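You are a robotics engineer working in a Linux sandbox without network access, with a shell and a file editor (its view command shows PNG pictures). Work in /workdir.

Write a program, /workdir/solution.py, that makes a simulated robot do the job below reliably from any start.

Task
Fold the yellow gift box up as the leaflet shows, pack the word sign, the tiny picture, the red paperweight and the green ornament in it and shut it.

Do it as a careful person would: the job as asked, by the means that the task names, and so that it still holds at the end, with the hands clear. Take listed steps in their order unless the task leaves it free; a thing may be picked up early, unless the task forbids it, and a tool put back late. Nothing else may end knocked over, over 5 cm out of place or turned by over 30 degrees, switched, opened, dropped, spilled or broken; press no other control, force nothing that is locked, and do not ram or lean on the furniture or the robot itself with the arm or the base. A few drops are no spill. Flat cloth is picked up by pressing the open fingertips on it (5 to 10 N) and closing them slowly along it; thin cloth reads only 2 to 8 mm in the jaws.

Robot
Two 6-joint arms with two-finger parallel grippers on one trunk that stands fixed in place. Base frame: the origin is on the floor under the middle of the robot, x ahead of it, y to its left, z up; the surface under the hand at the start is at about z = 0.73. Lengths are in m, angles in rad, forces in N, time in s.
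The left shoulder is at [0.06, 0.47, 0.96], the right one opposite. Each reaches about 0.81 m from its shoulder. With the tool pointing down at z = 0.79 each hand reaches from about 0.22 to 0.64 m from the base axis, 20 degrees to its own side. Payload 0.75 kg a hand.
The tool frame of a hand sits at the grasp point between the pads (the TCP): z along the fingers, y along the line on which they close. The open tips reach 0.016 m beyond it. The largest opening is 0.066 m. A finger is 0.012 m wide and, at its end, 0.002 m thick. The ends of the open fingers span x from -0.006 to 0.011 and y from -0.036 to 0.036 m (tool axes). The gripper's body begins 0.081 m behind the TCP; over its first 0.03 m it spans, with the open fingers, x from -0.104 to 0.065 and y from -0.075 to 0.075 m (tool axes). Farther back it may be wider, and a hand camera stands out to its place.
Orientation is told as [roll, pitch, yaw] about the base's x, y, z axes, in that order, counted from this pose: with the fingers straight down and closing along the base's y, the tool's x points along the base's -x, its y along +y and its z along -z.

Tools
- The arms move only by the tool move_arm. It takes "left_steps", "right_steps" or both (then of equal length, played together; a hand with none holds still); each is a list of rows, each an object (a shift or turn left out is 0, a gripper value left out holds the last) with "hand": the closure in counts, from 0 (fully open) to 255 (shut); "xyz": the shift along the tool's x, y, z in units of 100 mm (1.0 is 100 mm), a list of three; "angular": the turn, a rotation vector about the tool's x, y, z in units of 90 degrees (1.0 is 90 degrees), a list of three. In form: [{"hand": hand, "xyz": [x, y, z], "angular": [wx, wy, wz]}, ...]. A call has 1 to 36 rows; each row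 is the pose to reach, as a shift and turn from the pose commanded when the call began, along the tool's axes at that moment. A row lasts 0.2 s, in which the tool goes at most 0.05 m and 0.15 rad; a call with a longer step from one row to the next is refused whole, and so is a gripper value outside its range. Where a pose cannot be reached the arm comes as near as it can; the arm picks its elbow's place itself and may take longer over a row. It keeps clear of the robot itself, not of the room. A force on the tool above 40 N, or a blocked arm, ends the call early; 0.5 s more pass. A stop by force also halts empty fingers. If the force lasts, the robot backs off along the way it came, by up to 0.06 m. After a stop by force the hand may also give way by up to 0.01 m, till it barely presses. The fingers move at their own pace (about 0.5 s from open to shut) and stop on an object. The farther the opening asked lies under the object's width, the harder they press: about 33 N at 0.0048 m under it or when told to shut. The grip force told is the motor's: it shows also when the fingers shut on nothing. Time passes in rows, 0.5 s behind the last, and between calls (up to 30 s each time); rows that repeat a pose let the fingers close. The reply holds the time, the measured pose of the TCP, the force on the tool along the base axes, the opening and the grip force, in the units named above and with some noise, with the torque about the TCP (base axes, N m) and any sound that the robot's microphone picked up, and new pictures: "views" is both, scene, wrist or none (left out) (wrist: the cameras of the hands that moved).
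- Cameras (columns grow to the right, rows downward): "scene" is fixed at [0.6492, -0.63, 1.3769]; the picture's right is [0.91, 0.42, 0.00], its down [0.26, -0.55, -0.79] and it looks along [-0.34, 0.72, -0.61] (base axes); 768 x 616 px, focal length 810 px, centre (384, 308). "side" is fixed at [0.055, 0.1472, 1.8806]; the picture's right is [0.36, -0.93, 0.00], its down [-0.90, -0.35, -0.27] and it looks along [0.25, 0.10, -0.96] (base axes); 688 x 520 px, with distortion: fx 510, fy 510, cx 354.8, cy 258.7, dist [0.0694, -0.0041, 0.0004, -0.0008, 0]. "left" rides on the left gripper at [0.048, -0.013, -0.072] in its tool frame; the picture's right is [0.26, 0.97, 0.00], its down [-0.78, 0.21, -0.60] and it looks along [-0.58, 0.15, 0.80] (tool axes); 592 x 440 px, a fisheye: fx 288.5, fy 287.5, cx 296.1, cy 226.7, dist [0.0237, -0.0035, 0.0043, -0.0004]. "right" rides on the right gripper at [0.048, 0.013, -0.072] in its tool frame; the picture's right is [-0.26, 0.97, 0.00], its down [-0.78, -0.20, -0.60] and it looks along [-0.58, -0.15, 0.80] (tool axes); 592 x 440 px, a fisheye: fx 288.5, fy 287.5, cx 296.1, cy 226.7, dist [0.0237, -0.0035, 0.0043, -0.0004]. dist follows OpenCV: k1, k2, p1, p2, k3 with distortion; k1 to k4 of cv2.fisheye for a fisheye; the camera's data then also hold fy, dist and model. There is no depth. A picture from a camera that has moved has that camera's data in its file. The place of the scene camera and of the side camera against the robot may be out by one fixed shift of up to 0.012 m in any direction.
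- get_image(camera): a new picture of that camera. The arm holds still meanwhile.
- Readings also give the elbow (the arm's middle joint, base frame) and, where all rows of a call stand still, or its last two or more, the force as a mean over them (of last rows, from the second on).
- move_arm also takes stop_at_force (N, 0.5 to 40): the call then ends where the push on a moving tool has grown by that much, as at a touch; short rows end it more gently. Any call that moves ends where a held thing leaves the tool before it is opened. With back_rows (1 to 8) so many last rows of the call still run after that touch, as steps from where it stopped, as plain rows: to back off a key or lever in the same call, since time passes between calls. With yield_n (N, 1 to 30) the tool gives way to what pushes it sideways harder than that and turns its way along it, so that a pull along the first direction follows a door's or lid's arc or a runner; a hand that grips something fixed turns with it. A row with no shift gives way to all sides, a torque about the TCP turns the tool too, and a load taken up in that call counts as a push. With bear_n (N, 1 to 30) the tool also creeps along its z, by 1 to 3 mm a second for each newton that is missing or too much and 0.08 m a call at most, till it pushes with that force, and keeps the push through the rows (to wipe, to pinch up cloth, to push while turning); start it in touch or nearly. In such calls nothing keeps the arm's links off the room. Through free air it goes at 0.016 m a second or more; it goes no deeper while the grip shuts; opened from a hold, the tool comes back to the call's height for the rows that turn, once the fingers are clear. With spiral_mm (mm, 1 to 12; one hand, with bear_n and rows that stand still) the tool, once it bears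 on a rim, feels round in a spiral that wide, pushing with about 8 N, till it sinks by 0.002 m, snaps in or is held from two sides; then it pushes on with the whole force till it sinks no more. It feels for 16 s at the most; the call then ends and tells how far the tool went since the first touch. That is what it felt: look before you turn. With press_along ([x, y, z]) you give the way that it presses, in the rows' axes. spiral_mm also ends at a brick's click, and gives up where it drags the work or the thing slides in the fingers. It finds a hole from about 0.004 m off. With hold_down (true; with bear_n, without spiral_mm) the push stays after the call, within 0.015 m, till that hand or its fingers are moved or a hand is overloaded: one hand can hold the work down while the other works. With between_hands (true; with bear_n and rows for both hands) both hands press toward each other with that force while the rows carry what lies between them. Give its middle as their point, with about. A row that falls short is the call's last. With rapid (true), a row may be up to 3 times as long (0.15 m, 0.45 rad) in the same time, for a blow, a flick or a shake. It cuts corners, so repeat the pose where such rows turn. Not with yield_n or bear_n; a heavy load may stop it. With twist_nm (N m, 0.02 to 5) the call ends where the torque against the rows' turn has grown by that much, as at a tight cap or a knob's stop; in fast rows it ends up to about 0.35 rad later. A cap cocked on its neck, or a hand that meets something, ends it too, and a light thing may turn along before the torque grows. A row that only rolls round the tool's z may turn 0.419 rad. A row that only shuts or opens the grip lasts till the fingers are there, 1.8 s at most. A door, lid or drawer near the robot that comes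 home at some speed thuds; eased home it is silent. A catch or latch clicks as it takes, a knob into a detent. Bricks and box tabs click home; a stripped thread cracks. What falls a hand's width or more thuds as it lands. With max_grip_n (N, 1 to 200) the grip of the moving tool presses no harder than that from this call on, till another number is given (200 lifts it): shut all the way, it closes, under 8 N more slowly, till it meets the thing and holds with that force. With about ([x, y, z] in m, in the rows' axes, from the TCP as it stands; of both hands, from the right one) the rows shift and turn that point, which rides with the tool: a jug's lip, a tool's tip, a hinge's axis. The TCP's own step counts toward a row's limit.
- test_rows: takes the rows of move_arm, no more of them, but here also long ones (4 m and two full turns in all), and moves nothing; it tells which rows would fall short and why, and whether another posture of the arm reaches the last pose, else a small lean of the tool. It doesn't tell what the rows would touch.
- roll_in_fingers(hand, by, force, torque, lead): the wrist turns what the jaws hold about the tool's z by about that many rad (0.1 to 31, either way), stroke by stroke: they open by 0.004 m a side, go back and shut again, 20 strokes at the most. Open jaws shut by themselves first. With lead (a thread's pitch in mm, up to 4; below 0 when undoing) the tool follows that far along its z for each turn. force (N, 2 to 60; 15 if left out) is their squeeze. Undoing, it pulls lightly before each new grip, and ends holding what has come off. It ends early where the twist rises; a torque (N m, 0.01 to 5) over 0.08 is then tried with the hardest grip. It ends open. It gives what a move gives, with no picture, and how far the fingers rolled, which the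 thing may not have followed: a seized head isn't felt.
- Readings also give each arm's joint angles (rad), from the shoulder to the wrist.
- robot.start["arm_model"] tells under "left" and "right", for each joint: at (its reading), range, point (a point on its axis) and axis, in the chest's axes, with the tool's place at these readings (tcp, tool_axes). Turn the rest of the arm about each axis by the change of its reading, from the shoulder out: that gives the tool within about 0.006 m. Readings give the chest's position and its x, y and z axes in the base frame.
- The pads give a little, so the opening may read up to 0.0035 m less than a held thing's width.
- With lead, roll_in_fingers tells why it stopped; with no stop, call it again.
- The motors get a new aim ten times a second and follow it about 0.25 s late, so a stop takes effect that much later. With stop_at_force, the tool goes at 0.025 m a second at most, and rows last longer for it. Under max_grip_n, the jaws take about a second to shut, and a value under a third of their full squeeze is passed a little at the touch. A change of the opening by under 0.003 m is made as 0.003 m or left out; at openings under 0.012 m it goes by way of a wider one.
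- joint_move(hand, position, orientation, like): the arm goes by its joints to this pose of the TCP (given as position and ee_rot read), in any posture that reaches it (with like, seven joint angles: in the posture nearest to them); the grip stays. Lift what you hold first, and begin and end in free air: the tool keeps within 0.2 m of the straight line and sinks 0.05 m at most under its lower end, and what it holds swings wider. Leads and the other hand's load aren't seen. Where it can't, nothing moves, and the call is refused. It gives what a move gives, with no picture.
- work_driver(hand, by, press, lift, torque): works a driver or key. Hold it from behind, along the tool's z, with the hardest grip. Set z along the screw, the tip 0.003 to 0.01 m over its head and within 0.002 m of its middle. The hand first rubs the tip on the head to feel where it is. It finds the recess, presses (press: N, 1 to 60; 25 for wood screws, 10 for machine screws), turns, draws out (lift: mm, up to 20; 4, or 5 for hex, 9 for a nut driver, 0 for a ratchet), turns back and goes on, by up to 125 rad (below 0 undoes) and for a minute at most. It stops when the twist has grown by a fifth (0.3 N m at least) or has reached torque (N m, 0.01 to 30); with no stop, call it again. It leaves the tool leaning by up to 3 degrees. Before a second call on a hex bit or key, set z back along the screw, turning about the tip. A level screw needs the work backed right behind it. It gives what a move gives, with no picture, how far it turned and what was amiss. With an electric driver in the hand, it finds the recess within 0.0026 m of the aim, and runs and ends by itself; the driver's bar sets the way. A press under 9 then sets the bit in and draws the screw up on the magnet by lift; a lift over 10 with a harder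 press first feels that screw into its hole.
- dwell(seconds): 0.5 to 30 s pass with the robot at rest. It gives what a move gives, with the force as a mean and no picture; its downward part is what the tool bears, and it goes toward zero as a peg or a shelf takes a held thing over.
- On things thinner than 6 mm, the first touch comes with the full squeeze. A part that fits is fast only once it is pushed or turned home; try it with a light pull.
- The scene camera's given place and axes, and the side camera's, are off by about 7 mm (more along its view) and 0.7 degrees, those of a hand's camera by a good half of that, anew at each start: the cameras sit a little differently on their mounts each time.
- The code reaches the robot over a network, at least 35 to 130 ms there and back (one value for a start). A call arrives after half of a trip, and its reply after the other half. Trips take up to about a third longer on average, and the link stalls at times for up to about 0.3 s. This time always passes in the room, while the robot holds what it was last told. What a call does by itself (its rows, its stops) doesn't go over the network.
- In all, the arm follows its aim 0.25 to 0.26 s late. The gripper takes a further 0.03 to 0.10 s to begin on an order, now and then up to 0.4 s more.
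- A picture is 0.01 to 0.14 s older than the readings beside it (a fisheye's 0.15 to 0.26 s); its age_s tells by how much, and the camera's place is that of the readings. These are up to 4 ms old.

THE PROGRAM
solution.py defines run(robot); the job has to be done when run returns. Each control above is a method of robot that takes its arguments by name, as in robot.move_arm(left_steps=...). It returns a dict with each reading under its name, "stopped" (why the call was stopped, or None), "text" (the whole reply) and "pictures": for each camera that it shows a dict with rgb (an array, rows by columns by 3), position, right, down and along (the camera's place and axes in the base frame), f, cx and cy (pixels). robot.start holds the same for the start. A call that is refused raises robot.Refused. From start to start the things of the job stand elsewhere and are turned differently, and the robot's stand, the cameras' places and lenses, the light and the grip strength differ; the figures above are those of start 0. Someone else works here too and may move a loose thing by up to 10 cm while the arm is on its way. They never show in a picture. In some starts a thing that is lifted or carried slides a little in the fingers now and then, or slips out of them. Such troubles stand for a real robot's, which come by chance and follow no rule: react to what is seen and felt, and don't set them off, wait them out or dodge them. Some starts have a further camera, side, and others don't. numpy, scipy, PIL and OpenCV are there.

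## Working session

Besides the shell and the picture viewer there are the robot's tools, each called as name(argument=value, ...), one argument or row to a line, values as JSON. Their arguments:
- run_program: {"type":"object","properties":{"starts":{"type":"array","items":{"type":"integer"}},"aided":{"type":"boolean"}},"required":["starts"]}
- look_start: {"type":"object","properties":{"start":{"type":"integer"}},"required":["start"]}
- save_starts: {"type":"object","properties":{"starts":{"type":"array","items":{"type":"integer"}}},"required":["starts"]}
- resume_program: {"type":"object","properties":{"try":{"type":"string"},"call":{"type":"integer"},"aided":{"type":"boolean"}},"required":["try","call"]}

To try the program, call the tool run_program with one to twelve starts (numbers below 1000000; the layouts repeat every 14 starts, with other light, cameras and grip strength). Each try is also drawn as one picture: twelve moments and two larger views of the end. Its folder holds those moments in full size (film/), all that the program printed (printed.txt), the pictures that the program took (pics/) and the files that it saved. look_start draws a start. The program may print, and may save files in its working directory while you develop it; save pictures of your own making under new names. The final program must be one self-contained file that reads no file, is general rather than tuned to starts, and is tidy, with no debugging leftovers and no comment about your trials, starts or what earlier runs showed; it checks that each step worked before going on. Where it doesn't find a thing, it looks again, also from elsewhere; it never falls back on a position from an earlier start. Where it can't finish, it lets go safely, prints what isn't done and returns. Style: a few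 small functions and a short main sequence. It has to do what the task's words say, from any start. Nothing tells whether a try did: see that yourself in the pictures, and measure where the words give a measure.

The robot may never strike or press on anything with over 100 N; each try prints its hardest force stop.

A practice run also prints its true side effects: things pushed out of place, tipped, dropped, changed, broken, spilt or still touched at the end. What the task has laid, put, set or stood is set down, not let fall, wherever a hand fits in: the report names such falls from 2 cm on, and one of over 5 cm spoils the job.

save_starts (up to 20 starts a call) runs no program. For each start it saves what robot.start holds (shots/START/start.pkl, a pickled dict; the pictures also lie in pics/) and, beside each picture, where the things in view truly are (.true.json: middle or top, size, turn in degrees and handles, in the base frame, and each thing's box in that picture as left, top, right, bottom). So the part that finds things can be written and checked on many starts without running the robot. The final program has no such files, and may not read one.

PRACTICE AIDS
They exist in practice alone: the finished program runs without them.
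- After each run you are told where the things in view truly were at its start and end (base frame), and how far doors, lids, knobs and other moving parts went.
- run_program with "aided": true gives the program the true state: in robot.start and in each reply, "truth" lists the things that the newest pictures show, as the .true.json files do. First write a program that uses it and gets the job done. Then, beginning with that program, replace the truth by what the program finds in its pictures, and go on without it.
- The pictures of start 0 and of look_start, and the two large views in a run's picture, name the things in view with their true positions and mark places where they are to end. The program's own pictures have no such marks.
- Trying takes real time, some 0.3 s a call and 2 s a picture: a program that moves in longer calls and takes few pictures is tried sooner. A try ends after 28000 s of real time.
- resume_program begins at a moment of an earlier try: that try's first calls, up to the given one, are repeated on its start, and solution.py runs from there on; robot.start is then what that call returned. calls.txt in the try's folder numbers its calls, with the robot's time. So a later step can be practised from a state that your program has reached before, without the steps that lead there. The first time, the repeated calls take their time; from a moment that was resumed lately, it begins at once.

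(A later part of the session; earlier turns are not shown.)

```bash
cd /workdir && cat src/p3.py src/p4.py
```

```text
# ---------------------------------------------------------------- the box

CARD = 3.0
Panel = namedtuple('Panel', 'parent crease way outline')


def make_panels():
    """The flat blank: each panel's parent, a point of its crease, the way it extends from there, and its outline."""
    middle = {
        'base': (None, (0, 0), Y, [(85.5, -70.6), (85.5, 70.6)]),
        'front': ('base', (0, -70.6), -Y, [(85.5, -70.6), (85.5, -109.5)]),
        'top': ('front', (0, -109.5), -Y, [(82.5, -109.5), (82.3, -116.4)]),
        'inner': ('top', (0, -116.4), -Y, [(82.3, -116.4), (81.3, -154.9), (65.5, -154.9), (63, -157.4), (31.5, -157.4), (29, -154.9)]),
        'back': ('base', (0, 70.6), Y, [(85.5, 70.6), (85.5, 109.7)]),
        'lid': ('back', (0, 109.7), Y, [(81.2, 109.7), (81.2, 241)]),
        'tuck': ('lid', (0, 241), Y, [(76.2, 241), (65.3, 273)])}
    paired = {
        'side': ('base', (85.5, 0), X, [(85.5, -67.2), (125, -67.2), (125, 67.2), (85.5, 67.2)]),
        'front ear': ('%s side', (0, -67.2), -Y, [(88.5, -67.2), (88.5, -117.9), (113.6, -117.9), (123, -97), (123, -67.2)]),
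        'back ear': ('%s side', (0, 67.2), Y, [(88.5, 67.2), (88.5, 114.4), (113.2, 114.4), (123, 94), (123, 67.2)]),
        'wing': ('lid', (81.2, 0), X, [(81.2, 115), (90.8, 118.5), (100.1, 128.2), (107.1, 139.4), (112.5, 151.5), (112.5, 223.4), (81.2, 235.7)])}
    panels = {name: Panel(parent, np.array([*crease, CARD / 2]), way, np.array(half + [(-x, y) for x, y in half[::-1]]))
              for name, (parent, crease, way, half) in middle.items()}
    for (hand, s), (name, (parent, crease, way, outline)) in product(HANDS.items(), paired.items()):
        panels[hand + ' ' + name] = Panel(parent.replace('%s', hand), np.array([*crease, CARD / 2]) * (s, 1, 1), way * (s, 1, 1),
                                          np.array(outline) * (s, 1))
    return panels


PANELS = make_panels()
NAMES = list(PANELS)


def make_edges():
    """Points on all edges of both faces: their panel, place, direction, way into the panel, and crease (-1 on a cut edge)."""
    rows = []
    for name, panel in PANELS.items():
        spin = np.sign(cv2.contourArea(np.float32(panel.outline), True))
        for a, b in zip(panel.outline, np.roll(panel.outline, -1, 0)):
            along = np.r_[unit(b - a), 0]
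            for p in np.linspace(a, b, 2 * int(np.ceil(norm(b - a) / 4)) + 1)[1::2]:
                joined = [other for other in NAMES if other != name
                          and cv2.pointPolygonTest(np.float32(PANELS[other].outline), tuple(p), True) > -0.2]
                crease = NAMES.index(name if joined[0] == panel.parent else joined[0]) if joined else -1
                rows += [(NAMES.index(name), (*p, z), along, spin * np.cross(Z, along), crease) for z in (0, CARD)]
    return [np.array(column) for column in zip(*rows)]


OWNER, FLAT, ALONG, INWARD, CREASE = make_edges()
STENCILS = [cv2.erode(cv2.fillPoly(np.zeros((600, 600), np.uint8), [np.int32((panel.outline + 300) * 8 + 0.5)], 1, shift=3),
                      np.ones((2, 2), np.uint8)) for panel in PANELS.values()]


def folded(angles):
    """Where each panel is (mm, box frame) at these crease angles."""
    places = {'base': np.eye(4)}
    for name in NAMES[1:]:
        parent, crease, way, _ = PANELS[name]
        R = turn(np.cross(way, Z), angles.get(name, 0))
        places[name] = places[parent] @ pose(crease - R @ crease, R)
    return places


def side_of(name):
    return HANDS.get(name.split()[0], 0)


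class Box(Frame):
    """Where the box lies and how far each of its creases is folded."""

    def __init__(self, x, y, yaw, angles):
        super().__init__(x, y, yaw)
        self.angles = {**dict.fromkeys(NAMES, 0), **angles}

    def bent(self, angles):
        return Box(self.x, self.y, self.yaw, {**self.angles, **angles})

    def at(self, x, y, yaw):
        return Box(x, y, yaw, self.angles)

    def edges(self, shift=0.0):
        """The edge points, shifted along their edges, and which of them show as edges."""
        places = np.array(list(folded(self.angles).values()))[OWNER]
        bend = np.array([self.angles[name] for name in NAMES] + [0])[CREASE]
        flat = FLAT + shift * ALONG + INWARD * (FLAT[:, 2] / 2 * np.tan(np.radians(np.clip(bend, 0, 120)) / 2))[:, None]
        return self.point(np.einsum('nij,nj->ni', places[:, :3, :3], flat) + places[:, :3, 3]), (CREASE < 0) | (bend > 25)

    def faces(self):
        """The outlines of both faces of each panel."""
        return [self.point(apply(M, np.insert(panel.outline, 2, z, 1)))
                for M, panel in zip(folded(self.angles).values(), PANELS.values()) for z in (0, CARD)]

    def standing(self, spared=()):
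        """Points on what stands up from the table, leaving out the spared panels."""
        points = self.edges()[0]
        return points[(points[:, 2] > TABLE + 0.012) & ~np.isin(OWNER, [NAMES.index(name) for name in spared])]

    def in_sight(self, eye, points):
        """Which of the points no panel hides from the eye."""
        seen = np.ones(len(points), bool)
        for M, stencil in zip(folded(self.angles).values(), STENCILS):
            start, ends = apply(inv(M), self.local(points)), apply(inv(M), self.local(eye))
            t = (CARD / 2 - start[:, 2]) / (ends[2] - start[:, 2] + 1e-9)
            u, v = np.clip((start + t[:, None] * (ends - start))[:, :2] + 300.5, 0, 599).astype(int).T
            seen &= ~((t > 0) & (t < 1) & (stencil[v, u] > 0))
        return seen

    def tipped(self, y, degrees):
        """The move that tips the box about its line at y, so that the other end rises."""
        T = self.T @ pose(Y * y / 1000)
        return T @ pose(0, turn(X, -np.sign(y) * degrees)) @ inv(T)


class Flap:
    """A flap whose parent lies on the table, seen at one place along its crease."""

    def __init__(self, name, along):
        panel = PANELS[name]
        self.inward, self.along = -panel.way, np.abs(np.cross(Z, panel.way))
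        self.crease = panel.crease + self.along * along
        self.length = ((panel.outline - panel.crease[:2]) @ panel.way[:2]).max()

    def out(self, angle):
        """The way from the crease to the free edge."""
        return Z * sin(angle) - self.inward * cos(angle)

    def under(self, angle, radius):
        """A point of the face that lay on the table."""
        return self.crease + self.out(angle) * radius - self.out(angle + 90) * CARD / 2


# ---------------------------------------------------------------- seeing the box

def sample(image, uv, outside=0.0):
    if image.ndim == 3:
        return np.stack([sample(layer, uv, outside) for layer in np.moveaxis(image, -1, 0)], -1)
    return map_coordinates(image, [uv[..., 1], uv[..., 0]], order=1, cval=outside)


def painted(shape, polygons):
    image = np.zeros(shape, np.uint8)
    for polygon in polygons:
        cv2.fillPoly(image, [np.int32(np.clip(polygon, -3e3, 3e3) * 8 + 0.5)], 1, shift=3)
    return image


def convex(points):
    return cv2.convexHull(np.float32(points))[:, 0]


def square(size):
    return np.ones((size, size), np.uint8)


class View:
    """A picture. In it, card is 1 on yellow card, -1 off it and 0 where it is too dark; clear is 0 on the robot's hands."""

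    def __init__(self, picture, arms, arm=None):
        self.picture, self.arm = picture, arm
        u, _, v = np.linalg.svd(np.array([picture['right'], picture['down'], picture['along']]).T)
        self.told = pose(picture['position'], u @ v)
        if arm:
            self.q, self.held = arm.q, inv(arm.reading) @ self.told
        self.smooth = gaussian_filter(np.float32(picture['rgb']), (0.7, 0.7, 0))
        self.mark_hands(arms)
        self.mark_card()
        self.mark_tones()

    def camera(self, errors=None):
        if not self.arm:
            return self.told
        offset, mount = (self.arm.offset, self.arm.mount) if errors is None else errors
        return self.arm.chain(self.q + offset)[0] @ twist(mount) @ self.held

    def project(self, points, camera=None):
        x, y, z = np.moveaxis(apply(inv(self.camera() if camera is None else camera), points), -1, 0)
        picture, k = self.picture, self.picture.get('dist')
        if picture.get('model') == 'fisheye':
            r = np.hypot(x, y) + 1e-12
            angle = np.minimum(np.arctan2(r, z), 1.75)
            u, v = np.array([x, y]) * angle * np.polyval([*k[::-1], 1], angle ** 2) / r
        else:
            u, v = np.array([x, y]) / np.maximum(z, 1e-3)
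            if k is not None:
                u, v = np.array([u, v]) * np.polyval([k[4], k[1], k[0], 1], np.minimum(u * u + v * v, 2))
        return np.stack([picture['cx'] + picture['f'] * u, picture['cy'] + picture.get('fy', picture['f']) * v], -1)

    def mark_hands(self, arms):
        ahead = inv(self.camera())
        parts = [part[apply(ahead, part)[:, 2] > 0.005] for arm in arms for part in arm.hull()[:2 if arm is self.arm else 4]]
        hidden = painted(self.smooth.shape[:2], [convex(self.project(part)) for part in parts if len(part)])
        self.clear = 1.0 - cv2.dilate(hidden, square(13))

    def mark_card(self):
        red, green, blue = np.moveaxis(self.smooth + 8, -1, 0)
        self.yellow, warm = np.log(green / blue), np.log(red / green)
        tint = self.yellow - warm
        bright = tint[green > 0.75 * np.percentile(green, 90)]
        wood = np.median(np.r_[0.1, bright[(bright > 0) & (bright < 0.27)]])
        card = np.median(np.r_[0.6, bright[bright > wood + 0.12]])
        self.card = np.where((tint > wood + np.clip(0.45 * (card - wood), 0.07, 0.22)) & (warm > -0.1), 1.0, -1.0) * (green > 62)
        near = cv2.dilate(np.uint8(self.card > 0), square(11)) * self.clear
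        light = np.log(self.smooth + 20)
        self.slopes = [np.stack(np.gradient(layer)[::-1], -1) * near[..., None]
                       for layer in (light[..., 1] / 0.025, (light[..., 1] - light[..., 2]) / 0.02)]

    def mark_tones(self):
        """Redness, blueness and brightness, with the table's wood as the standard."""
        red, green, blue = np.moveaxis(np.log(self.smooth + 12), -1, 0)
        tones = np.stack([red - green, blue - green, green], -1)
        wood = (self.card < 0) & (red > blue) & (np.abs(red - green - 0.1) < 0.2)
        wood &= green >= np.median(np.r_[0, green[wood]])
        self.tones = tones - np.median(np.vstack([tones[wood], (0.14, -0.2, 5.3)]), 0) + (0.14, -0.2, 0)

    def outline(self):
        """Points on the outline of the card, and their outward normals."""
        slope = np.stack(np.gradient(self.yellow)[::-1], -1)
        size = norm(slope, axis=-1)
        v, u = np.nonzero((size > 0.02) & (self.card != 0))
        p, n, peak = np.c_[u, v], -slope[v, u] / size[v, u, None], size[v, u]
        before, after = sample(size, p - n), sample(size, p + n)
        keep = (peak >= before) & (peak > after) & (sample(self.card, p - 3 * n) > 0.9)
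        keep &= (sample(self.card, p + 3 * n) < -0.9) & (sample(self.card, p + 5 * n) < -0.9)
        p = p + n * (0.5 * (before - after) / np.minimum(before - 2 * peak + after, -1e-6))[:, None]
        return p[keep][::3], n[keep][::3]

    def cover(self, box):
        return painted(self.card.shape, [self.project(face) for face in box.faces()]).astype(float)

    def edges(self, box):
        """The edge points of the box that should show: their numbers, pixels and normals."""
        points, real = box.edges()
        uv = self.project(points)
        along = self.project(box.edges(1.0)[0]) - uv
        size = norm(along, axis=1)
        index = np.nonzero(real & box.in_sight(self.camera()[:3, 3], points) & (sample(self.clear, uv) > 0.5) & (size > 0.15))[0]
        return index, uv[index], along[index, ::-1] * (1, -1) / size[index, None]

    def evidence(self, uv, normals, reach):
        """How much each pixel along the normals looks like an edge, from 0 to 1."""
        line = uv[:, None] + np.arange(-reach, reach + 1)[:, None] * normals[:, None]
        size = np.sqrt(sum((sample(slope, line) * normals[:, None]).sum(-1) ** 2 for slope in self.slopes))
        return (size / np.hypot(1, maximum_filter1d(size, 7))) ** 2

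    def support(self, box):
        """How much the picture bears out each edge point that should show, from 0 to 1."""
        return self.evidence(*self.edges(box)[1:], 4)[:, 3:6].max(1)


def ground(cell):
    x, y = np.meshgrid(np.arange(-0.1, 0.95, cell), np.arange(-0.65, 0.75, cell))
    return np.stack([x, y, np.full_like(x, TABLE)], -1)


def search(box, views, yaws):
    """The place, anywhere on the table, where the box best covers the card in the views."""
    grid, best = ground(0.005), (-np.inf, box)
    seen = [np.float32(sample(view.card * view.clear, view.project(grid))) for view in views]
    for yaw in yaws:
        score, faces = 0, box.at(box.x, box.y, yaw).faces()
        for view, card in zip(views, seen):
            eye = view.camera()[:3, 3]
            shadows = [eye + (face - eye) * (TABLE - eye[2]) / np.minimum(face[:, 2:] - eye[2], -0.03) for face in faces]
            shape = painted((131, 131), [(shadow[:, :2] - (box.x, box.y)) / 0.005 + 65 for shadow in shadows])
            score = score + cv2.filter2D(card, -1, np.float32(shape), borderType=cv2.BORDER_CONSTANT)
        if score.max() > best[0]:
            best = score.max(), box.at(*grid.reshape(-1, 3)[score.argmax(), :2], yaw)
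    return best[1]


def pair_outlines(box, view, found, radius):
    """Matches points found on the card's outline with edge points of the box: their numbers, the pixels and the normals."""
    index, uv, normals = view.edges(box)
    cover = view.cover(box)
    ahead, behind = (sample(cover, uv + s * normals, 1) for s in (2, -2))
    outer = (np.minimum(ahead, behind) < 0.3) & (np.abs(ahead - behind) > 0.5)
    normals = (normals * np.sign(behind - ahead)[:, None])[outer]
    reach = 2.5 * radius + 8
    miss, k = cKDTree(np.c_[uv[outer], normals * reach]).query(np.c_[found[0], found[1] * reach])
    return index[outer][k[miss < reach]], found[0][miss < reach], normals[k[miss < reach]]


def calibrate(box, views, arms, radii):
    """Fits the flat blank's place and the arms' errors to its outline in the views. Gives it and the share of points that fit."""
    sigma = np.r_[0.01, 0.01, 3, ([0.01, 0.02, 0.02, 0.04, 0.04, 0.04] + [0.004] * 3 + [0.007] * 3) * len(arms)]
    mean = np.r_[box.x, box.y, box.yaw, np.zeros(12 * len(arms))]
    x = np.r_[0, 0, 0, np.ravel([(arm.offset, arm.mount) for arm in arms])] / sigma
    outlines = [view.outline() for view in views]

    def unpack(x):
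        values = mean + x * sigma
        return box.at(*values[:3]), dict(zip(arms, values[3:].reshape(-1, 2, 6)))

    def misses(x):
        blank, errors = unpack(x)
        points = blank.edges()[0]
        return np.concatenate([((view.project(points[index], view.camera(errors[view.arm])) - uv) * normals).sum(1)
                               for view, (index, uv, normals) in zip(views, pairs)])

    for radius in radii:
        pairs = [pair_outlines(unpack(x)[0], view, found, radius) for view, found in zip(views, outlines)]
        for _ in range(3):
            r = misses(x)
            J = np.array([misses(x + 1e-3 * step) - r for step in np.eye(len(x))]).T / 1e-3
            weight = 1 / (1 + (2 * r / radius) ** 2) / (1.5 * radius) ** 2
            x = x - np.linalg.solve(J.T @ (J * weight[:, None]) + np.eye(len(x)), J.T @ (weight * r) + x)
        for arm, errors in unpack(x)[1].items():
            arm.offset, arm.mount = errors
    good = np.abs(misses(x)) < 1.5
    return unpack(x)[0], good.sum() / max(len(good), 100 * len(views))


def track(box, views, creases=(), spreads=(1, 0.5, 0.15)):
    """The place near the box's, and the angles of these creases, that put its edges best on those in the views."""
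    sigma = np.r_[0.012, 0.012, 3, [12] * len(creases)]
    mean = np.r_[box.x, box.y, box.yaw, [box.angles[name] for name in creases]]
    x, random = np.zeros(len(sigma)), np.random.default_rng(0)

    def made(x):
        values = mean + x * sigma
        return box.at(*values[:3]).bent(dict(zip(creases, values[3:])))

    for spread in spreads:
        reach, nudged = int(8 + 50 * spread), np.array([made(x + 0.02 * step).edges()[0] for step in np.eye(len(x))])
        shown = [(view, *view.edges(made(x))) for view in views]
        J = np.hstack([((view.project(nudged[:, index]) - uv) * normals).sum(-1) / 0.02 for view, index, uv, normals in shown])
        evidence = np.vstack([view.evidence(uv, normals, reach) for view, _, uv, normals in shown])
        centre, scatter = np.zeros(len(x)), np.eye(len(x)) * spread ** 2
        for blur in np.geomspace(max(5 * spread, 1), 0.7, 7):
            steps = random.multivariate_normal(centre, scatter, 600)
            table = np.pad(gaussian_filter1d(evidence, blur), ((0, 0), (1, 1)))
            score = table[np.arange(len(table)), np.clip(steps @ J + reach + 1.5, 0, 2 * reach + 2).astype(int)].sum(1)
            best = steps[np.argsort(2 / blur * ((x + steps) ** 2).sum(1) - score)[:40]]
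            centre, scatter = best.mean(0), np.cov(best.T) * 1.3 + 1e-6 * np.eye(len(x))
        x = x + centre
    return made(x)


def agreement(box, views):
    """How well the box explains the views: its edges lie on edges, and it covers the card."""
    return sum((view.support(box) - 0.4).sum() + (view.cover(box) * view.card * view.clear).sum() / 120 for view in views)


def certainty(box, views):
    """The share of the box's edges that the views bear out."""
    support = np.concatenate([view.support(box) for view in views])
    return support.sum() / max(len(support), 200)


class Table:
    """The table from above: its outline, and points on the board with the gifts and on anything tall."""

    def __init__(self, views, box):
        self.grid = ground(0.005)
        layers = []
        for view in views:
            uv, rays = view.project(self.grid), apply(inv(view.camera()), self.grid)
            shown = (sample(view.clear, uv) > 0.5) & (rays[..., 2] > 0.42 * norm(rays, axis=-1))
            layers.append(np.ma.array(sample(view.tones, uv), mask=np.dstack([~shown] * 3)))
        _, blue, light = np.moveaxis(np.ma.median(np.ma.stack(layers), 0).filled(-9), -1, 0)
        top = max(self.patches((blue < -0.12) & (light > -0.6)), key=np.count_nonzero)
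        self.outline = convex(self.grid[top][:, :2])
        lumps = self.patches((blue > -0.12) & self.filled(top) & (self.grid[..., 0] > SHELF[0] + 0.03))
        self.tall = [self.ring(self.filled(lump), z) for lump in lumps if np.median(light[lump]) > -0.35 for z in range(0, 330, 12)]
        dark = [self.filled(lump) for lump in lumps if np.median(light[lump]) <= -0.35]
        board = min(dark, key=lambda lump: abs(lump.sum() - 1700), default=np.zeros_like(top))
        self.board = self.grid[board]
        self.low = [self.board + Z * 0.008, self.grid[cv2.erode(np.uint8(board), square(7)) > 0] + Z * 0.033]

    @staticmethod
    def patches(mask):
        count, labels = cv2.connectedComponents(cv2.morphologyEx(np.uint8(mask), cv2.MORPH_OPEN, square(3)))
        return [labels == k for k in range(1, count) if (labels == k).sum() > 150]

    @staticmethod
    def filled(patch):
        return painted(patch.shape, [convex(np.argwhere(patch)[:, ::-1])]) > 0

    def ring(self, patch, height):
        return self.grid[patch & (cv2.erode(np.uint8(patch), square(3)) == 0)][::2] + Z * height / 1000

    def room_for(self, box):
        """The room (mm) that the box has there, from the table's edge, the things on it and the shelf."""
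        corners = box.point(np.insert(PANELS['base'].outline, 2, 0, 1))
        edge = min(cv2.pointPolygonTest(self.outline, (float(x), float(y)), True) for x, y, _ in corners)
        shelf = box.standing()[:, 0].min(initial=1) - SHELF[0]
        return min(edge * 1000, shelf * 1000, distance(cloud(*self.tall, *self.low), box.edges()[0][::4]))
```

```bash
cd /workdir && cat ops.py
```

```text
from track import *
import itertools, copy
def lean(way,tilt,back=None):
    """Fingers tilted from straight down towards way."""
    way=unit(way); return aim(way*sin(tilt)-Z*cos(tilt),way if back is None else back)
def outward(arm,box,p=(0,0,0)):
    v=box.T[:3,:3].T@(box.point(p)-shoulder(arm.name)); return unit([v[0],v[1],0])
def park(g,arm): g.fly(arm,pose([0.30,-0.30*SIDE[arm.name],0.98],DOWN))
def snap(g,arm): v=View(g.picture(arm.name),arm,g.reply); prepare(v,g.arms); return v
def look(g,arm,target,height=0.2,tilt=5,swing=0,roll=0):
    """A view of a point on the table from the hand's camera, that high above it."""
    v=(target-shoulder(arm.name))*(1,1,0); R=turn(unit(v),np.radians(roll))@lean(rz(np.radians(swing))@v,tilt)
    ray=R@[-sin(18),0,cos(18)]; T=pose(target+ray*height/ray[2]-R@[0.048,0,-0.072],R)
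    wrist=T[:3,3]-0.2*R[:,2]-shoulder(arm.name); far=np.hypot(*wrist[:2])
    T[:2,3]-=wrist[:2]/far*max(0,far-np.sqrt(0.575**2-wrist[2]**2))
    g.fly(arm,T,grip=0,rest=2); return snap(g,arm)
def survey(g):
    box,_=find_blank([View(p) for p in g.robot.start['pictures'].values()]); views=[]; park(g,g.right)
    for n,arm in enumerate(g.arms):
        for i,spot in enumerate([(.25,5,0,0),(.18,0,50,15),(.17,10,-50,-15),(.16,-10+20*n,0,25),(.16,15,20,-25),(.16,0,-20,0)]):
            views.append(look(g,arm,box.point((0,30-60*n,0)),*spot))
            if n==i==0: box,_=find_blank(views,box)
            box=fit(box,views,arms=g.arms[:n+1],radii=(40,30,20,12,6,3,2) if i==0 else (20,10,5,2))
            print('(%d %.2f %.2f)'%(box.edges,box.share,box.rms),end=' ')
        print((arm.offset*1e3).round(),(arm.mount*1e3).round()); park(g,arm)
    return box
def locate(g,box,creases=(),p=(0,0,0),arm=None,**spot):
    if g.robot is None: return box
    view=look(g,arm or g.left,box.point(p),**spot); box=track(box,[view],creases)
    if creases: box=max([track(Box(box.x,box.y,box.yaw,{**box.angles,creases[0]:box.angles[creases[0]]+d}),[view],creases,(.002,.01,12)) for d in (0,-15,15)],key=lambda b:b.share)
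    g.est=box
    print('  seen %.4f %.4f %.1f'%(box.x,box.y,np.degrees(box.yaw)),{c:round(box.angles[c]) for c in creases},'(%d %.2f)'%(box.edges,box.share),'true',g.info(),g.angles())
    return box
def toe(R, y=0.0):
    """The lowest point of a fingertip whose inner face is y from the middle."""
    return np.array([-6 * np.clip(R[2, 0] * 20, -1, 1), y - 2 * np.clip(R[2, 1] * 5, -1, 1) * (y == 0), 16])
def rise(g, arm, mm=70, **options):
    T = arm.pose; g.go(arm, T, rest=0, step=6); g.go(arm, pose(Z * mm / 1000) @ T, step=20, **options)
def descend(g, arm, T, grip, way=Z):
    """Flies to above the pose and comes down to 5 mm over it."""
    above = lambda mm: pose(way * mm / 1000) @ T
    g.fly(arm, above(75), grip=grip); g.go(arm, above(20)); g.go(arm, above(5), step=5)
def bear(g, arm, poses, forces, point, **options):
    Q = arm.orders(poses, forces, point); g.play({arm: Q + Q[-1:]}, **options)
def hold(g, arm, T, point, force=20, against=np.zeros(3)):
    descend(g, arm, T, 255)
    bear(g, arm, [pose(Z * h / 1000) @ T for h in (3, 1, 0, 0, 0, 0, 0, 0)], [-Z * force * t + against * u for t, u in ((0, 0), (0, 0), (0.2, 0), (0.5, 0), (0.8, 0), (1, 0), (1, 0.5), (1, 1))], point)
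def walls(box):
    P = np.vstack(box.rims()); return cKDTree(np.vstack([P[P[:, 2] > TABLE + 0.012], [0, 0, 0]]))
def distance(tree, P): return min(tree.query(P, distance_upper_bound=0.06)[0].min(), 0.06) * 1000
def holds(arm, box, spots):
    """Ways for the arm to press on one of the spots, the best first: (worth, pose, point of the finger, hull)."""
    found = []; tree = walls(box)
    for rank, p in enumerate(spots):
        for tilt, swing, spin in itertools.product((10, 25, 40), (0, -35, 35, -70, 70), (0, -45, 45, 90)):
            R = lean(rz(np.radians(swing)) @ outward(arm, box), tilt) @ rz(np.radians(spin))
            T = box.tool((*p, CARD), R, toe(R)); P, room = sweep(arm, [T, pose(Z * 0.075) @ T])
            if room > 3: found.append((min(room, 25, 2 * distance(tree, P)) - rank - tilt / 15 - abs(swing) / 70 - abs(spin) / 90, T, toe(R), P[:len(P) // 2], (p, tilt, swing, spin)))
    return sorted(found, key=lambda h: -h[0])
def tilted(box, y, angle):
    """The move that tips the box about its line at y so that the other end rises."""
    T = box.T @ pose((0, y / 1000, 0)); return T @ pose((0, 0, 0), rx(-np.sign(y) * np.radians(angle))) @ inv(T)
def pinches(arm, box, spots, moves):
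    """Ways for the arm to pinch a wall at one of the spots and move it, the best first."""
    found = []
    for (rank, (name, p)), more, flip, cant in itertools.product(enumerate(spots), (0, 8), (1, -1), (0, -20, 20, -35, 35, -50, 50)):
        if name == 'front' and more: continue
        T = pinch(box, name, p, -PANELS[name][2], flip, cant, {name: 88 + more})
        if name == 'front': T = pose(box.way(Y * 0.0035)) @ pinch(box, name, p, Y, flip, cant, {name: 90 - more})
        P, room = sweep(arm, [M @ T for M in moves] + [T @ pose(-Z * 0.06)], 30)
        if room > 3: found.append((min(room, 25) - rank - abs(cant) / 15 - more / 3, T, None, P[:len(P) // (len(moves) + 1)], (name, p, more, flip, cant)))
    return sorted(found, key=lambda h: -h[0])
def clamp(g, arm, T, opening=46):
    descend(g, arm, T, counts(opening), -T[:3, 2]); g.go(arm, T, step=3); g.go(arm, T, grip=255, rest=3, free=False); print('  grip %.1f' % arm.opening)
def unclamp(g, arm):
    T = arm.pose; g.go(arm, T, grip=counts(30), rest=2, free=False); g.go(arm, T @ pose(-Z * 0.07))
def plan(g, box, options, spots):
    """Picks an arm, one of the options (cost, what, poses, opening) for it, and a hold for the other arm, with most room."""
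    best = (0,)
    for arm, other in (g.arms, g.arms[::-1]):
        swept = [(min(room, 25) - cost, what, P) for cost, what, poses, opening in options for P, room in [sweep(arm, poses, opening)]]
        swept = sorted((s for s in swept if s[0] > best[0]), key=lambda s: -s[0])[:12]
        grips = (spots(other) if callable(spots) else holds(other, box, spots)) if swept else []
        for worth, what, P in swept:
            tree = cKDTree(P)
            for value, T, point, H, how in grips:
                if min(worth, value) + (worth + value) / 10 <= best[0]: break
                score = min(worth, value, distance(tree, H) - 12) + (worth + value) / 10
                if score > best[0]: best = (score, arm, what, other, T, point, how)
    if len(best) == 1: raise Trouble('the hands cannot both reach the box')
    print('  plan %.0f'%best[0], best[1].name, best[2][-1], 'hold', best[6]); return best[1:6]
class Flap:
    """A flap that lies on the table, worked at one place along its crease."""
    def __init__(self, name, along, length=None):
        _, point, way, outline = PANELS[name]; self.inward = -way; self.along = np.abs(np.cross(Z, way))
        self.crease = np.array([*point, CARD / 2]) + self.along * along
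        self.length = length or ((np.array(outline) - point) @ way[:2]).max()
    def out(self, angle): return Z * sin(angle) - self.inward * cos(angle)
    def under(self, angle, radius): return self.crease + self.out(angle) * radius - self.out(angle + 90) * CARD / 2
    def axes(self, tilt, cant, flip): return lean(self.inward, tilt, self.along * flip) @ ry(np.radians(cant))
def lift_pose(box, flap, R, angle, opening=66, out=0):
    point = np.array([0, -opening / 2 * np.sign(R[:, 1] @ flap.inward), 16])
    return box.tool(flap.under(angle, flap.length + out), R, point), point
def lift(g, arm, box, flap, R, least, most):
    """Raises a flat flap by its edge: the closing finger finds the edge, the arm presses on it and takes it up by friction."""
    start, point = lift_pose(box, flap, R, 0, out=4)
    descend(g, arm, start, 0); bear(g, arm, [pose(Z * h / 1000) @ start for h in (3, 1, 0, -1)], [-Z * f for f in (0, 0, 1, 3)], point)
    def where(t):
        p=box.place(arm,point*(1,arm.opening/66,1))-flap.crease; u=-p@flap.inward
        print(t,'r%.1f z%.1f a%.0f o%.0f F%s'%(np.hypot(u,p[2])-flap.length,p[2]+1.5,np.degrees(np.arctan2(p[2]+1.5,u)),arm.opening,(-np.array([box.way(flap.inward),Z])@arm.force).round()),end=';'); return p
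    where('  down'); floor = box.place(arm, point)[2]
    arm.grip = 255; bear(g, arm, [pose(-Z / 1000) @ start] * 10, [-Z * 3] * 10, point, max_grip_n=4.5); where('  seat')
    opening = arm.opening; seat = box.place(arm, point * (1, opening / 66, 1)); nominal, flap = flap, copy.copy(flap); arm.goal = arm.q; shift = np.zeros(3)
    flap.crease = flap.crease + (*seat[:2], floor) - flap.under(0, flap.length); held = 0
    for angles, seconds in ((np.r_[0, 0, 0:8.1:1], 0), (np.r_[9.5:14.1:1.5], 10), (np.r_[16:21:2], 10), (np.r_[22:27:2], 5), (np.r_[29:36:3], 0)):
        path = [lift_pose(box, flap, R, a, opening) for a in angles]
        bear(g, arm, [T for T, _ in path], [box.way(flap.out(a + 90) * (min(a, 20) / 6 - 1.5) - flap.out(a) * min(least + a / 4, most)) for a in angles], path[0][1])
        if seconds: g.wait(seconds)
        where('  up')
        if opening - arm.opening > 22: break
        held = angles[-1]; edge = box.place(arm, point * (1, arm.opening / 66, 1)); shift = flap.inward * (flap.inward @ (edge - nominal.under(held, flap.length)))
    T = arm.pose; g.go(arm, T, grip=0, rest=2, free=False, max_grip_n=200)
    g.go(arm, pose(box.way(-flap.inward * 0.012)) @ T, step=8); rise(g, arm, 40, views='wrist'); print('->',g.angles(),g.info())
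    return held, shift
def side_path(flap):
    """Where the fingertip goes to push a side wall up and far over, and the force that it needs."""
    return [(np.maximum(flap.under(a, flap.length) - flap.out(max(a, 72)) * min(10, 5 + a / 12), (-999, -999, 0.8)),
             flap.out(a + 90) * np.interp(a, (0, 80, 130, 152), (0, 4, 5, 10)) + flap.inward * np.interp(a, (30, 80), (6, 0))) for a in np.r_[7, 7, 12:153:10]]
def front_path(flap):
    """Where the fingertip goes to stand the front wall up, and the force that it needs."""
    edge = [(flap.under(a, flap.length) - Z * min(10, 6 + a / 5), flap.inward * 4) for a in np.r_[5, 5, 8:24:3]]
    return edge + [(flap.crease - flap.inward * d + Z * 24, flap.inward * np.interp(d, (1.5, 30), (7, 3))) for d in np.linspace(68, 1.5, 11)]
def fold_poses(box, flap, R, path): 
    point = toe(R, -18 * np.sign(R[:, 1] @ flap.inward)); return [box.tool(p, R, point) for p, _ in path(flap)], point
def fold(g, arm, box, flap, R, path, seconds):
    """Gets a finger under a raised flap, pushes it over and holds it there so that the crease sets."""
    poses, point = fold_poses(box, flap, R, path); start = pose(box.way(-flap.inward * 0.008)) @ poses[0]; forces = [box.way(f) for _, f in path(flap)]
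    descend(g, arm, start, counts(36)); g.go(arm, start, step=3, free=False)
    bear(g, arm, [blend(start, poses[0], 0.5), poses[0]] + poses, [np.zeros(3), forces[0] / 3] + forces, point)
    print('  folded',(box.place(arm,point)-apply(inv(box.T)@poses[-1],point/1000)*1000).round(1),end=' '); g.wait(seconds); g.see(arm.name); print(g.angles(),end=' ')
    back = pose(box.way(Z * 0.008 - flap.inward * 0.03)) @ poses[-1]
    g.go(arm, back, pose(Z * 0.07) @ back, step=10, views='wrist'); print('->',g.angles(),g.info())
def plan_flap(g, box, name, places, spots, path, length=None):
    options = []
    for (rank, (first, then)), flip in itertools.product(enumerate(places), (1, -1)):
        lifted, pushed = Flap(name, first, length), Flap(name, then, length); R = lifted.axes(7, 0, flip)
        up = [lift_pose(box, lifted, R, a, 50)[0] for a in (0, 35)]; over = fold_poses(box, pushed, R, path)[0]
        options.append((rank, (lifted, pushed, R, (first, then, flip)), up + over[::4] + over[-1:], 45))
    return plan(g, box, options, spots)
def raise_flap(g, box, name, places, spots, path, force=(6, 9), length=None):
    arm, (lifted, pushed, R, _), other, T, point = plan_flap(g, box, name, places, spots, path, length)
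    park(g, arm); hold(g, other, T, point, 22, against=box.way(-lifted.inward * 5)); print('  holder', other.force)
    held = 0
    for _ in range(3):
        held, shift = lift(g, arm, box, lifted, R, force[0], force[int(held < 14)]); print('  held',held,shift.round(1))
        box = Box(*box.point(shift)[:2], box.yaw, box.angles)
        if held > 25 or g.robot is None: break
    fold(g, arm, box, pushed, R, path, 20); park(g, arm); rise(g, other); park(g, other)
def pinch(box, name, spot, into, flip, cant, angles):
    """The tool's pose with the fingertips at a spot of a panel, entered along into, at these crease angles."""
    M = folded({**box.angles, **angles})[name]
    return box.tool(apply(M, (*spot, CARD / 2)), M[:3, :3] @ aim(into, np.cross(into, Z) * flip) @ ry(np.radians(cant)))
def ear_path(box, name, R):
    side = PANELS[name][0]; s = side[1]; end = np.sign(PANELS[name][2][1])
    first = box.angles.get(name, 0); steps = [(first, 24), (first, 12)] + [(a, 3) for a in np.linspace(first, 130, 15)]; places = [folded({side: min(90, box.angles[side] + 4), name: a})[name] for a, _ in steps]
    return [box.tool(apply(M, (97 * s, 101 * end, -off)), R) for M, (_, off) in zip(places, steps)], [box.way(M[:3, 2]) * max(a, 0) / 80 for M, (a, _) in zip(places, steps)]
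def plan_ear(g, box, name):
    options = []; s = name[1]; end = np.sign(PANELS[name][2][1])
    for swing, tilt, spin in itertools.product((0, -20, 20, -35), (40, 30, 50), (0, 180)):
        R = lean(rz(np.radians(swing * s * end)) @ Y * -end, tilt) @ rz(np.radians(spin))
        options.append((abs(tilt - 40) / 5 + abs(swing) / 5, (R, (swing, tilt, spin)), ear_path(box, name, R)[0][::8], 0))
    return plan(g, box, options, [(0, -20 * end), (-35 * s, -20 * end), (0, -45 * end), (-35 * s, -45 * end), (0, 10 * end)])
def fold_ear(g, box, name):
    arm, (R, _), other, T, point = plan_ear(g, box, name); park(g, arm); hold(g, other, T, point, 18)
    poses, forces = ear_path(box, name, R); descend(g, arm, poses[0], 255, -poses[0][:3, 2]); g.go(arm, poses[0], step=3)
    bear(g, arm, poses[:8], forces[:8], TIP); g.see(arm.name); print('  ',g.angles(),end=' ')
    bear(g, arm, poses[8:], forces[8:], TIP); g.wait(10); g.see(arm.name); print('  ',g.angles(),end=' ')
    g.go(arm, *poses[-2:-8:-1], step=8, rest=0); rise(g, arm, 50, views='wrist'); print('->',g.angles(),g.info()); park(g, arm); rise(g, other); park(g, other)
STAND = [(100, 3), (72, 3), (69, 9), (65, 15), (58, 22), (48, 27), (36, 29), (24, 29), (14, 28), (7, 27), (2.5, 27), (2.5, 27)]
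ROLL = [(-140, 42, 60, 0, 0), (-122, 52, 60, 0, 0), (-106, 62, 60, 1, 0), (-92, 69, 60, 2, 0), (-78, 72, 60, 3, 0), (-65, 72, 60, 3, 1), (-53, 68, 60, 3, 2), (-44, 61, 60, 3, 3), (-38, 52, 60, 2, 4),
        (-36, 44, 60, 1, 5), (-36, 37, 56, 0, 6), (-38, 31, 48, 0, 6), (-42, 25, 38, 0, 6), (-47, 20, 30, 0, 5), (-53, 17, 22, 0, 4), (-59, 16, 15, 0, 2), (-62, 16, 10, 0, 1)]
def roll_path(box, x, flip, tilt):
    """The tool's poses while the leading finger rolls the inner wall over and down and the other one backs the front wall."""
< truncated lines 184-228 >
...:
    options = []
    for swing, tilt, spin in itertools.product((-30, -50, -70), (45, 35), (0, 180)):
        R = lean(rz(np.radians(swing)) @ X, tilt) @ rz(np.radians(spin)); arc = [(-125, 135, 2), (-98, 135, 2)] + [(-98 + a / 12, 135 - a / 10, a) for a in range(9, 109, 9)]
        poses = [box.tool((x, 70.6 + r * cos(a), r * sin(a)), R, toe(R)) for x, r, a in arc]
        options.append((abs(swing + 30) / 10 + (45 - tilt) / 3 + spin / 90, (poses, (swing, tilt, spin)), poses[::3] + poses[-1:], 0))
    return plan(g, box, options, front_holds(box, [np.eye(4), tilted(box, -72, 15)]))
def raise_lid(g, box):
    arm, (poses, _), other, T, _ = plan_lid(g, box); park(g, arm); clamp(g, other, T)
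    g.go(other, tilted(box, -72, 17) @ T, step=5, free=False)
    descend(g, arm, poses[0], 255, -poses[0][:3, 2]); g.go(arm, *poses[:2], step=5, free=False, views='wrist'); print(g.angles(),g.info())
    g.go(other, T, step=5, free=False); bear(g, other, [T] * 3, [-Z * f for f in (4, 8, 12)], TIP)
    g.go(arm, *poses[2:], free=False); g.wait(10); g.see(arm.name); print(g.angles(),g.info())
    g.go(arm, *poses[-2:-7:-1], rest=0); g.go(arm, poses[-6] @ pose(-Z * 0.08), views='wrist'); print('->',g.angles(),g.info()); park(g, arm); unclamp(g, other); park(g, other)
def plan_flap_turn(g, box, name, most=120, cants=(25, 35)):
    _, crease, way, _ = PANELS[name]; options = []; s = way[0]
    for cant, flip, lower in itertools.product(cants if s else (0, 20, -20, 35), (1, -1), (0, -15, 15, 30)):
        spot, into = ((103 * s, 210), (-s * sin(cant), -cos(cant), 0)) if s else ((0, 257), (sin(cant), -cos(cant), 0))
        turns = [pinch(box, name, spot, into, flip, 0, {name: a, 'back': box.angles['back'] - lower * min(a, 60) / 60}) for a in np.linspace(0, most, 16)]
        options.append((abs(cant - cants[0] * abs(s)) / 5 + abs(lower) / 5, (turns, (cant, flip, lower)), [turns[0] @ pose(-Z * 0.06)] + turns[::3], 20))
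    return plan(g, box, options, front_holds(box, [np.eye(4)]))
def turn_flap(g, box, name, most=120, cants=(25, 35)):
    arm, (turns, _), other, T, _ = plan_flap_turn(g, box, name, most, cants); park(g, arm); clamp(g, other, T); bear(g, other, [T] * 3, [-Z * f for f in (4, 8, 12)], TIP)
    new = locate(g, box, ['back', 'lid'], (0, 120, 60), height=.22); M = lambda b: b.T @ np.diag([1e-3, 1e-3, 1e-3, 1]) @ folded(b.angles)['lid']; turns = [M(new) @ inv(M(box)) @ T for T in turns]
    clamp(g, arm, turns[0], 66); g.go(arm, *turns[1:], free=False)
    g.wait(10); g.see(arm.name); print('  %.1f'%arm.opening,g.angles(),g.info())
    g.go(arm, *turns[-2:int(len(turns)*.55):-1], free=False); unclamp(g, arm); g.see(arm.name); print('->',g.angles(),g.info()); park(g, arm); unclamp(g, other); park(g, other)
def iron_tuck(g, box):
    M = folded(box.angles)['lid']; options = []; steps = [(d, 30) for d in np.linspace(22, -34, 9)] + [(-35, 20), (-35, 11)]
    for cant, flip in itertools.product((0, 15, -15, 30), (1, -1)):
        into = np.array([sin(cant), -cos(cant), 0]); R = M[:3, :3] @ aim(into, np.cross(into, Z) * flip)
        poses = [box.tool(apply(M, (0, 241 + d, o / 2 - np.interp(d, (-25, -5), (1.5, 8)))), R) for d, o in steps]
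        options.append((abs(cant) / 5, (poses, (cant, flip)), [poses[0] @ pose(-Z * 0.07)] + poses[::5], 30))
    arm, (poses, _), other, T, _ = plan(g, box, options, front_holds(box, [np.eye(4)])); park(g, arm); clamp(g, other, T); bear(g, other, [T] * 3, [-Z * f for f in (4, 8, 12)], TIP)
    way = box.way(M[:3, 1]); descend(g, arm, poses[0], counts(30), -poses[0][:3, 2]); g.go(arm, poses[0], step=3,views='wrist'); print(g.angles(),g.info(),arm.opening)
    Q = arm.orders(poses, [-way * f for f in (0, 1, 2, 4, 4, 4, 4, 3, 2, 1, 0)]); g.play({arm: Q[:9] + Q[8:9]}, views='wrist'); print(g.angles(),g.info(),arm.opening)
    arm.grip = counts(steps[-1][1]); g.play({arm: Q[9:] + Q[-1:] * 2}); g.wait(10); g.see(arm.name); print(g.angles(),g.info(),arm.opening)
    g.go(arm, poses[8], grip=counts(45), free=False, rest=2); g.go(arm, poses[0] @ pose(-Z * 0.05), views='wrist'); print('->',g.angles(),g.info()); park(g, arm); unclamp(g, other); park(g, other)
def iron_path(box, name, cant, flip):
    parent, crease, way, _ = PANELS[name]; M = folded(box.angles)[parent]; s = name[1]
    up, depth, steps = (Y, 205, [(d, 28) for d in np.linspace(34, -25, 9)] + [(-26, 18), (-26, 13)]) if parent == 'lid' else (X * s, 102, [(d, 32) for d in np.linspace(34, -28, 9)] + [(-29, 25), (-29, 20)])
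    into = -up * cos(cant) - way * sin(cant); R = M[:3, :3] @ aim(into, np.cross(into, Z) * flip)
    return [box.tool(apply(M, np.r_[crease, o / 2 - np.interp(d, (-25, -5), (1.5, 7))] + way * d + up * depth), R) for d, o in steps], steps
def plan_iron(g, box, name, spots):
    options = []
    for cant, flip in itertools.product((15, 0, 30, -15, 45), (1, -1)):
        poses, steps = iron_path(box, name, cant, flip)
        options.append((abs(cant - 15) / 5, (poses, steps, (cant, flip)), [poses[0] @ pose(-Z * 0.07)] + poses[::5], 28))
    return plan(g, box, options, spots)
def iron(g, box, name, spots, force=4):
    arm, (poses, steps, _), other, T, point = plan_iron(g, box, name, spots); park(g, arm); hold(g, other, T, point, 20); way = box.way(folded(box.angles)[PANELS[name][0]][:3, :3] @ PANELS[name][2])
    descend(g, arm, poses[0], counts(steps[0][1]), -poses[0][:3, 2]); g.go(arm, poses[0], step=3)
    Q = arm.orders(poses, [-way * f * force / 4 for f in (0, 0, 1, 2, 4, 4, 4, 3, 2, 1, 0)]); g.play({arm: Q[:9] + Q[8:9]}, views='wrist'); print(g.angles(),g.info(),arm.opening)
    arm.grip = counts(steps[-1][1]); g.play({arm: Q[9:] + Q[-1:] * 2}); g.wait(10); g.see(arm.name); print(g.angles(),g.info(),arm.opening)
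    g.go(arm, poses[8], grip=counts(36), free=False, rest=2); g.go(arm, *poses[7:2:-1], rest=0); g.go(arm, poses[3] @ pose(-Z * 0.09), views='wrist'); print('->',g.angles(),g.info()); park(g, arm); rise(g, other); park(g, other)
def shift(g, box, goal, spots):
    moves = [blend(box.T, goal.T, t) @ inv(box.T) for t in np.linspace(0, 1, 5)]
    ways = [(h[0], arm, h[1], h[4]) for arm in g.arms for h in pinches(arm, box, spots, moves)[:1]]
    _, arm, T, how = max(ways, key=lambda w: w[0]); print('  shift', arm.name, how); clamp(g, arm, T)
    g.go(arm, *[pose(Z * 0.002) @ M @ T for M in moves], moves[-1] @ T, step=10, free=False); unclamp(g, arm); park(g, arm)
    return Box(goal.x, goal.y, goal.yaw, box.angles)
def tell(g, box):
    for k,n in (('back','back wall'),('lid','lid')): box.angles[k]=g.truth[n]['now']
    if g.robot is None: box.angles.update(back=45,lid=-4)


def mash_path(box, name, most):
    """Where the fingertip goes, and with what force, to press the lid down by a standing flap's edge and fold that flap far over."""
    flap = Flap(name, 0 if name == 'tuck' else 190); first = box.angles[name]; path = []
    for share, a, lift, press in [(1, first, 25, 0), (1, first, 8, 0)] + [(s, first, 0, 1) for s in np.linspace(1, 0, 5)] + [(0, first, 0, 4)] + [(0, a, 0, np.interp(a, (100, 125, 160), (8, 3, 0))) for a in np.linspace(first, most, 13)]:
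        slope = max(148 - a, 0); radius = flap.length - 9 * cos(slope); tip = flap.under(a, radius) - flap.out(a + 90) * 9 * sin(slope) + Z * lift
        path.append((apply(folded({c: share * box.angles[c] for c in ('back', 'lid')})['lid'], tip), flap.out(a + 90) * min(150, 5 * (a - first)) / radius - flap.out(a) * press))
    return path
def mash(g, box, name, most):
    options = []; way = PANELS[name][2]
    for tilt, swing, spin in itertools.product((38, 30), (0, 30, -30), (0, 90, -90, 180)):
        R = lean(rz(np.radians(swing)) @ way, tilt) @ rz(np.radians(spin))
        options.append((abs(tilt - 38) / 4 + abs(swing) / 8, (R, (tilt, swing, spin)), [box.tool(p, R, toe(R)) for p, _ in mash_path(box, name, most)[::4]], 0))
    arm, (R, _), other, T, _ = plan(g, box, options, front_holds(box, [np.eye(4)]))
    if other.grip < 255: park(g, arm); clamp(g, other, T); bear(g, other, [T] * 3, [-Z * f for f in (4, 8, 12)], TIP)
    box = locate(g, box, ['back', 'lid'], (0, 140, 30), height=.22); path = mash_path(box, name, most); poses = [box.tool(p, R, toe(R)) for p, _ in path]; forces = [box.way(F) for _, F in path]
    descend(g, arm, poses[0], 255); bear(g, arm, poses[:9], forces[:9], toe(R), views='wrist'); print(g.angles(), g.info())
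    bear(g, arm, poses[9:], forces[9:], toe(R)); g.wait(10); g.see(arm.name); print(g.angles(), g.info(), (box.place(arm, toe(R)) - path[-1][0]).round(1))
    g.go(arm, *poses[-3:7:-2], pose(Z * 0.09) @ poses[8], step=10, views='wrist'); print('->', g.angles(), g.info())
    return box
def shut_path(box):
    """Where the fingertip goes to get under the lid's left edge, swing the lid up and over, and press it down."""
    back, lid = box.angles['back'], max(box.angles['lid'], -5); on = lambda b, l, x, off: apply(folded({'back': b, 'lid': l})['lid'], (x, 215, -off))
    under = [on(back, lid, x, 0) * (1, 1, 0) + Z * 3 for x in (-110, -68)]
    swing = [on(b, min(lid, 0), -68, np.interp(b, (20, 90), (14, 8))) for b in np.linspace(back + 10, 90, 8)] + [on(88, l, x, 0) for l, x in ((5, -55), (13, -42), (21, -35), (29, -35), (35, -35))]
    return under, swing, [swing[-1] * (1, 1, 0) + Z * z for z in np.linspace(swing[-1][2] - 5, 76, 7)]
def plan_swing(g, box):
    options = []
    for swing, tilt, spin in itertools.product((-20, -40, 0), (45, 35), (0, 180)):
        R = lean(rz(np.radians(swing)) @ X, tilt) @ rz(np.radians(spin))
        options.append((abs(swing + 20) / 10 + (45 - tilt) / 3 + spin / 90, (R, (swing, tilt, spin)), [box.tool(p, R, toe(R)) for p in sum(shut_path(box), [])[::-2]], 0))
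    return plan(g, box, options, lambda arm: [h for h in pinches(arm, box, [('front', (52, -97))], [np.eye(4)]) if -0.7 < box.way(X) @ h[1][:3, 2] < -0.5])
def swing_lid(g, box):
    arm, (R, _), other, T, _ = plan_swing(g, box)
    park(g, arm); clamp(g, other, T); bear(g, other, [T] * 3, [-Z * f for f in (4, 8, 12)], TIP)
    box = locate(g, box, ['back', 'lid'], (0, 120, 30), height=.22)
    under, swing, down = ([box.tool(p, R, toe(R)) for p in part] for part in shut_path(box))
    descend(g, arm, under[0], 255); g.go(arm, *under, step=6, free=False); g.go(arm, *swing[:8], free=False, rest=0)
    g.go(arm, *swing[8:11], step=8, free=False); g.wait(8); g.go(arm, *swing[9:2:-1], free=False, rest=0); g.go(arm, swing[3] @ pose(-Z * 0.07)); park(g, arm); unclamp(g, other); park(g, other)
    box.angles.update(back=52, lid=10); return locate(g, box, ['back', 'lid'], (0, 60, 60), height=.24)
def plan_lower(g, box):
    on = lambda b, l, off=0: apply(folded({'back': b, 'lid': l})['lid'], (-10, 182, -off)); b, l = box.angles['back'], box.angles['lid']
    path = [on(b, l, 35), on(b, l, 8)] + [on(a, l) for a in np.linspace(b + 5, 90, 4)] + [on(90, a) for a in np.linspace(l + 8, 64, 7)]; options = []; blocks = []
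    for tilt, swing, spin in itertools.product((45, 52), (0, 25, 45), (0, 180)):
        R = lean(rz(np.radians(swing)) @ -Y, tilt) @ rz(np.radians(spin)); poses = [box.tool(p, R, toe(R)) for p in path]
        options.append((swing / 10 + (tilt - 45) / 3 + spin / 90, (poses, (tilt, swing, spin)), poses[::3], 0))
    for tilt, cant, spin in itertools.product((35, 28), (0, 20), (0, 180)):
        R = ry(np.radians(cant)) @ lean(Y, tilt) @ rz(np.radians(spin)); T = box.tool((-5, -78, 26), R); P, room = sweep(g.right, [T, pose(box.way(-Y * 0.015)) @ T @ pose(-Z * 0.07)], 50)
        if room > 3: blocks.append((min(room, 25) - cant / 10 - (35 - tilt) / 3, T, TIP, P[:len(P) // 2], (tilt, cant, spin)))
    return plan(g, box, options, lambda arm: sorted(blocks, key=lambda h: -h[0]) if arm is g.right else [])
def lower_lid(g, box):
    arm, (poses, _), other, T, _ = plan_lower(g, box); clear = pose(box.way(-Y * 0.015)) @ T; park(g, arm)
    descend(g, other, clear, counts(50), -T[:3, 2]); g.go(other, clear, T, step=5, free=False)
    descend(g, arm, poses[0], 255, -poses[0][:3, 2]); g.go(arm, *poses[:6], step=10, free=False); print(g.see(), g.info()); g.go(arm, *poses[6:], step=8, free=False); print(g.see(), g.info())
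    g.go(other, clear, clear @ pose(-Z * 0.07)); print(g.see(), g.info()); box.angles.update(back=89, lid=62); return box
def plan_tuck(g, box):
    options = []; backs = []
    for x, tilt, cant in itertools.product((20, 35), (6, 9), (0, 10, 20)):
        R = lean(Y, tilt, X) @ ry(np.radians(cant)); at = lambda y, z, R=R, x=x: box.tool((x, y, z), R, (0, -33 * np.sign(R[1, 1]), 16))
        options.append((x / 15 + tilt - 6 + cant / 5, (at, x, (x, tilt, cant)), [at(-84, 90), at(-84, 56), at(-55, 56), at(-62, 42), at(-35, 42)], 66))
    for tilt, swing, spin in itertools.product((35, 45), (0, 30, 50), (0, 180)):
        R = lean(rz(np.radians(swing)) @ -Y, tilt) @ rz(np.radians(spin)); T = box.tool((25, 77, 26), R); P, room = sweep(g.left, [T, pose(box.way(Y * 0.02) + Z * 0.075) @ T])
        if room > 3: backs.append((min(room, 25) - swing / 10 - (tilt - 35) / 5, R, TIP, P[:len(P) // 2], (tilt, swing, spin)))
    return plan(g, box, options, lambda arm: sorted(backs, key=lambda h: -h[0]) if arm is g.left else [])
def tuck_in(g, box):
    arm, (at, x, _), other, R, _ = plan_tuck(g, box)
    def tell_(t=''): g.see(arm.name); g.see(); print(t, g.angles(), g.info(), box.place(arm, (0, -33 * np.sign(at(0,0)[:3,1]@box.way(Y)), 16)).round(), box.place(other).round())
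    g.fly(arm, at(-84, 140), grip=0, rest=2)
    if g.robot: box = track(box, [snap(g, arm)], ['lid']); assert box.share>.6; print('seen',box.x,box.y,np.degrees(box.yaw),box.angles['lid'],box.share,g.info(),g.angles())
    arm, (at, x, _), other, R, _ = plan_tuck(g, box)
    g.go(arm, at(-84, 95)); g.go(arm, at(-84, 66), step=5, free=False); tell_('on'); rise(g, other)
    back = lambda y: box.tool((x, y, 26), R); descend(g, other, back(95), 255); g.go(other, back(95), back(79), step=5, free=False); tell_('backed')
    def both(poses, forces, **options):
        g.play({arm: arm.orders(poses, [box.way(Y * f - Z * p) for f, p in forces]), other: other.orders([back(77)] * len(poses), [box.way(-Y * f) for f, _ in forces])}, **options)
    both([at(-84, 61)] + [at(y, 56) for y in np.linspace(-84, -55, 9)] + [at(-55, 56)] * 2, [(f, 2) for f in (0, 0, 0, 1, 2.5, 4, 6, 7.5, 9, 10, 10, 10)]); tell_('pushed')
    both([at(y, z) for y, z in zip(np.linspace(-56, -61, 6), np.linspace(54, 42, 6))] + [at(-61, 42)], [(f, p) for f, p in zip((10, 10, 10, 9, 7, 5, 4), (3, 4, 5, 6, 7, 8, 8))]); tell_('in')
    both([at(-64, 42)] * 3, [(2, 6), (0, 4), (0, 2)]); g.go(other, back(95), step=8, free=False); rise(g, other); park(g, other)
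    g.go(arm, at(-64, 44), at(-66, 65), step=5, free=False); tell_('let go'); g.go(arm, at(-40, 65), at(-40, 52))
    bear(g, arm, [at(-40, z) for z in (49, 46, 44, 43, 42, 42)], [-Z * f for f in (1, 3, 5, 8, 10, 12)], TIP); g.wait(5); tell_('pressed')
    rise(g, arm); tell_('off'); g.wait(30); tell_('later')
```

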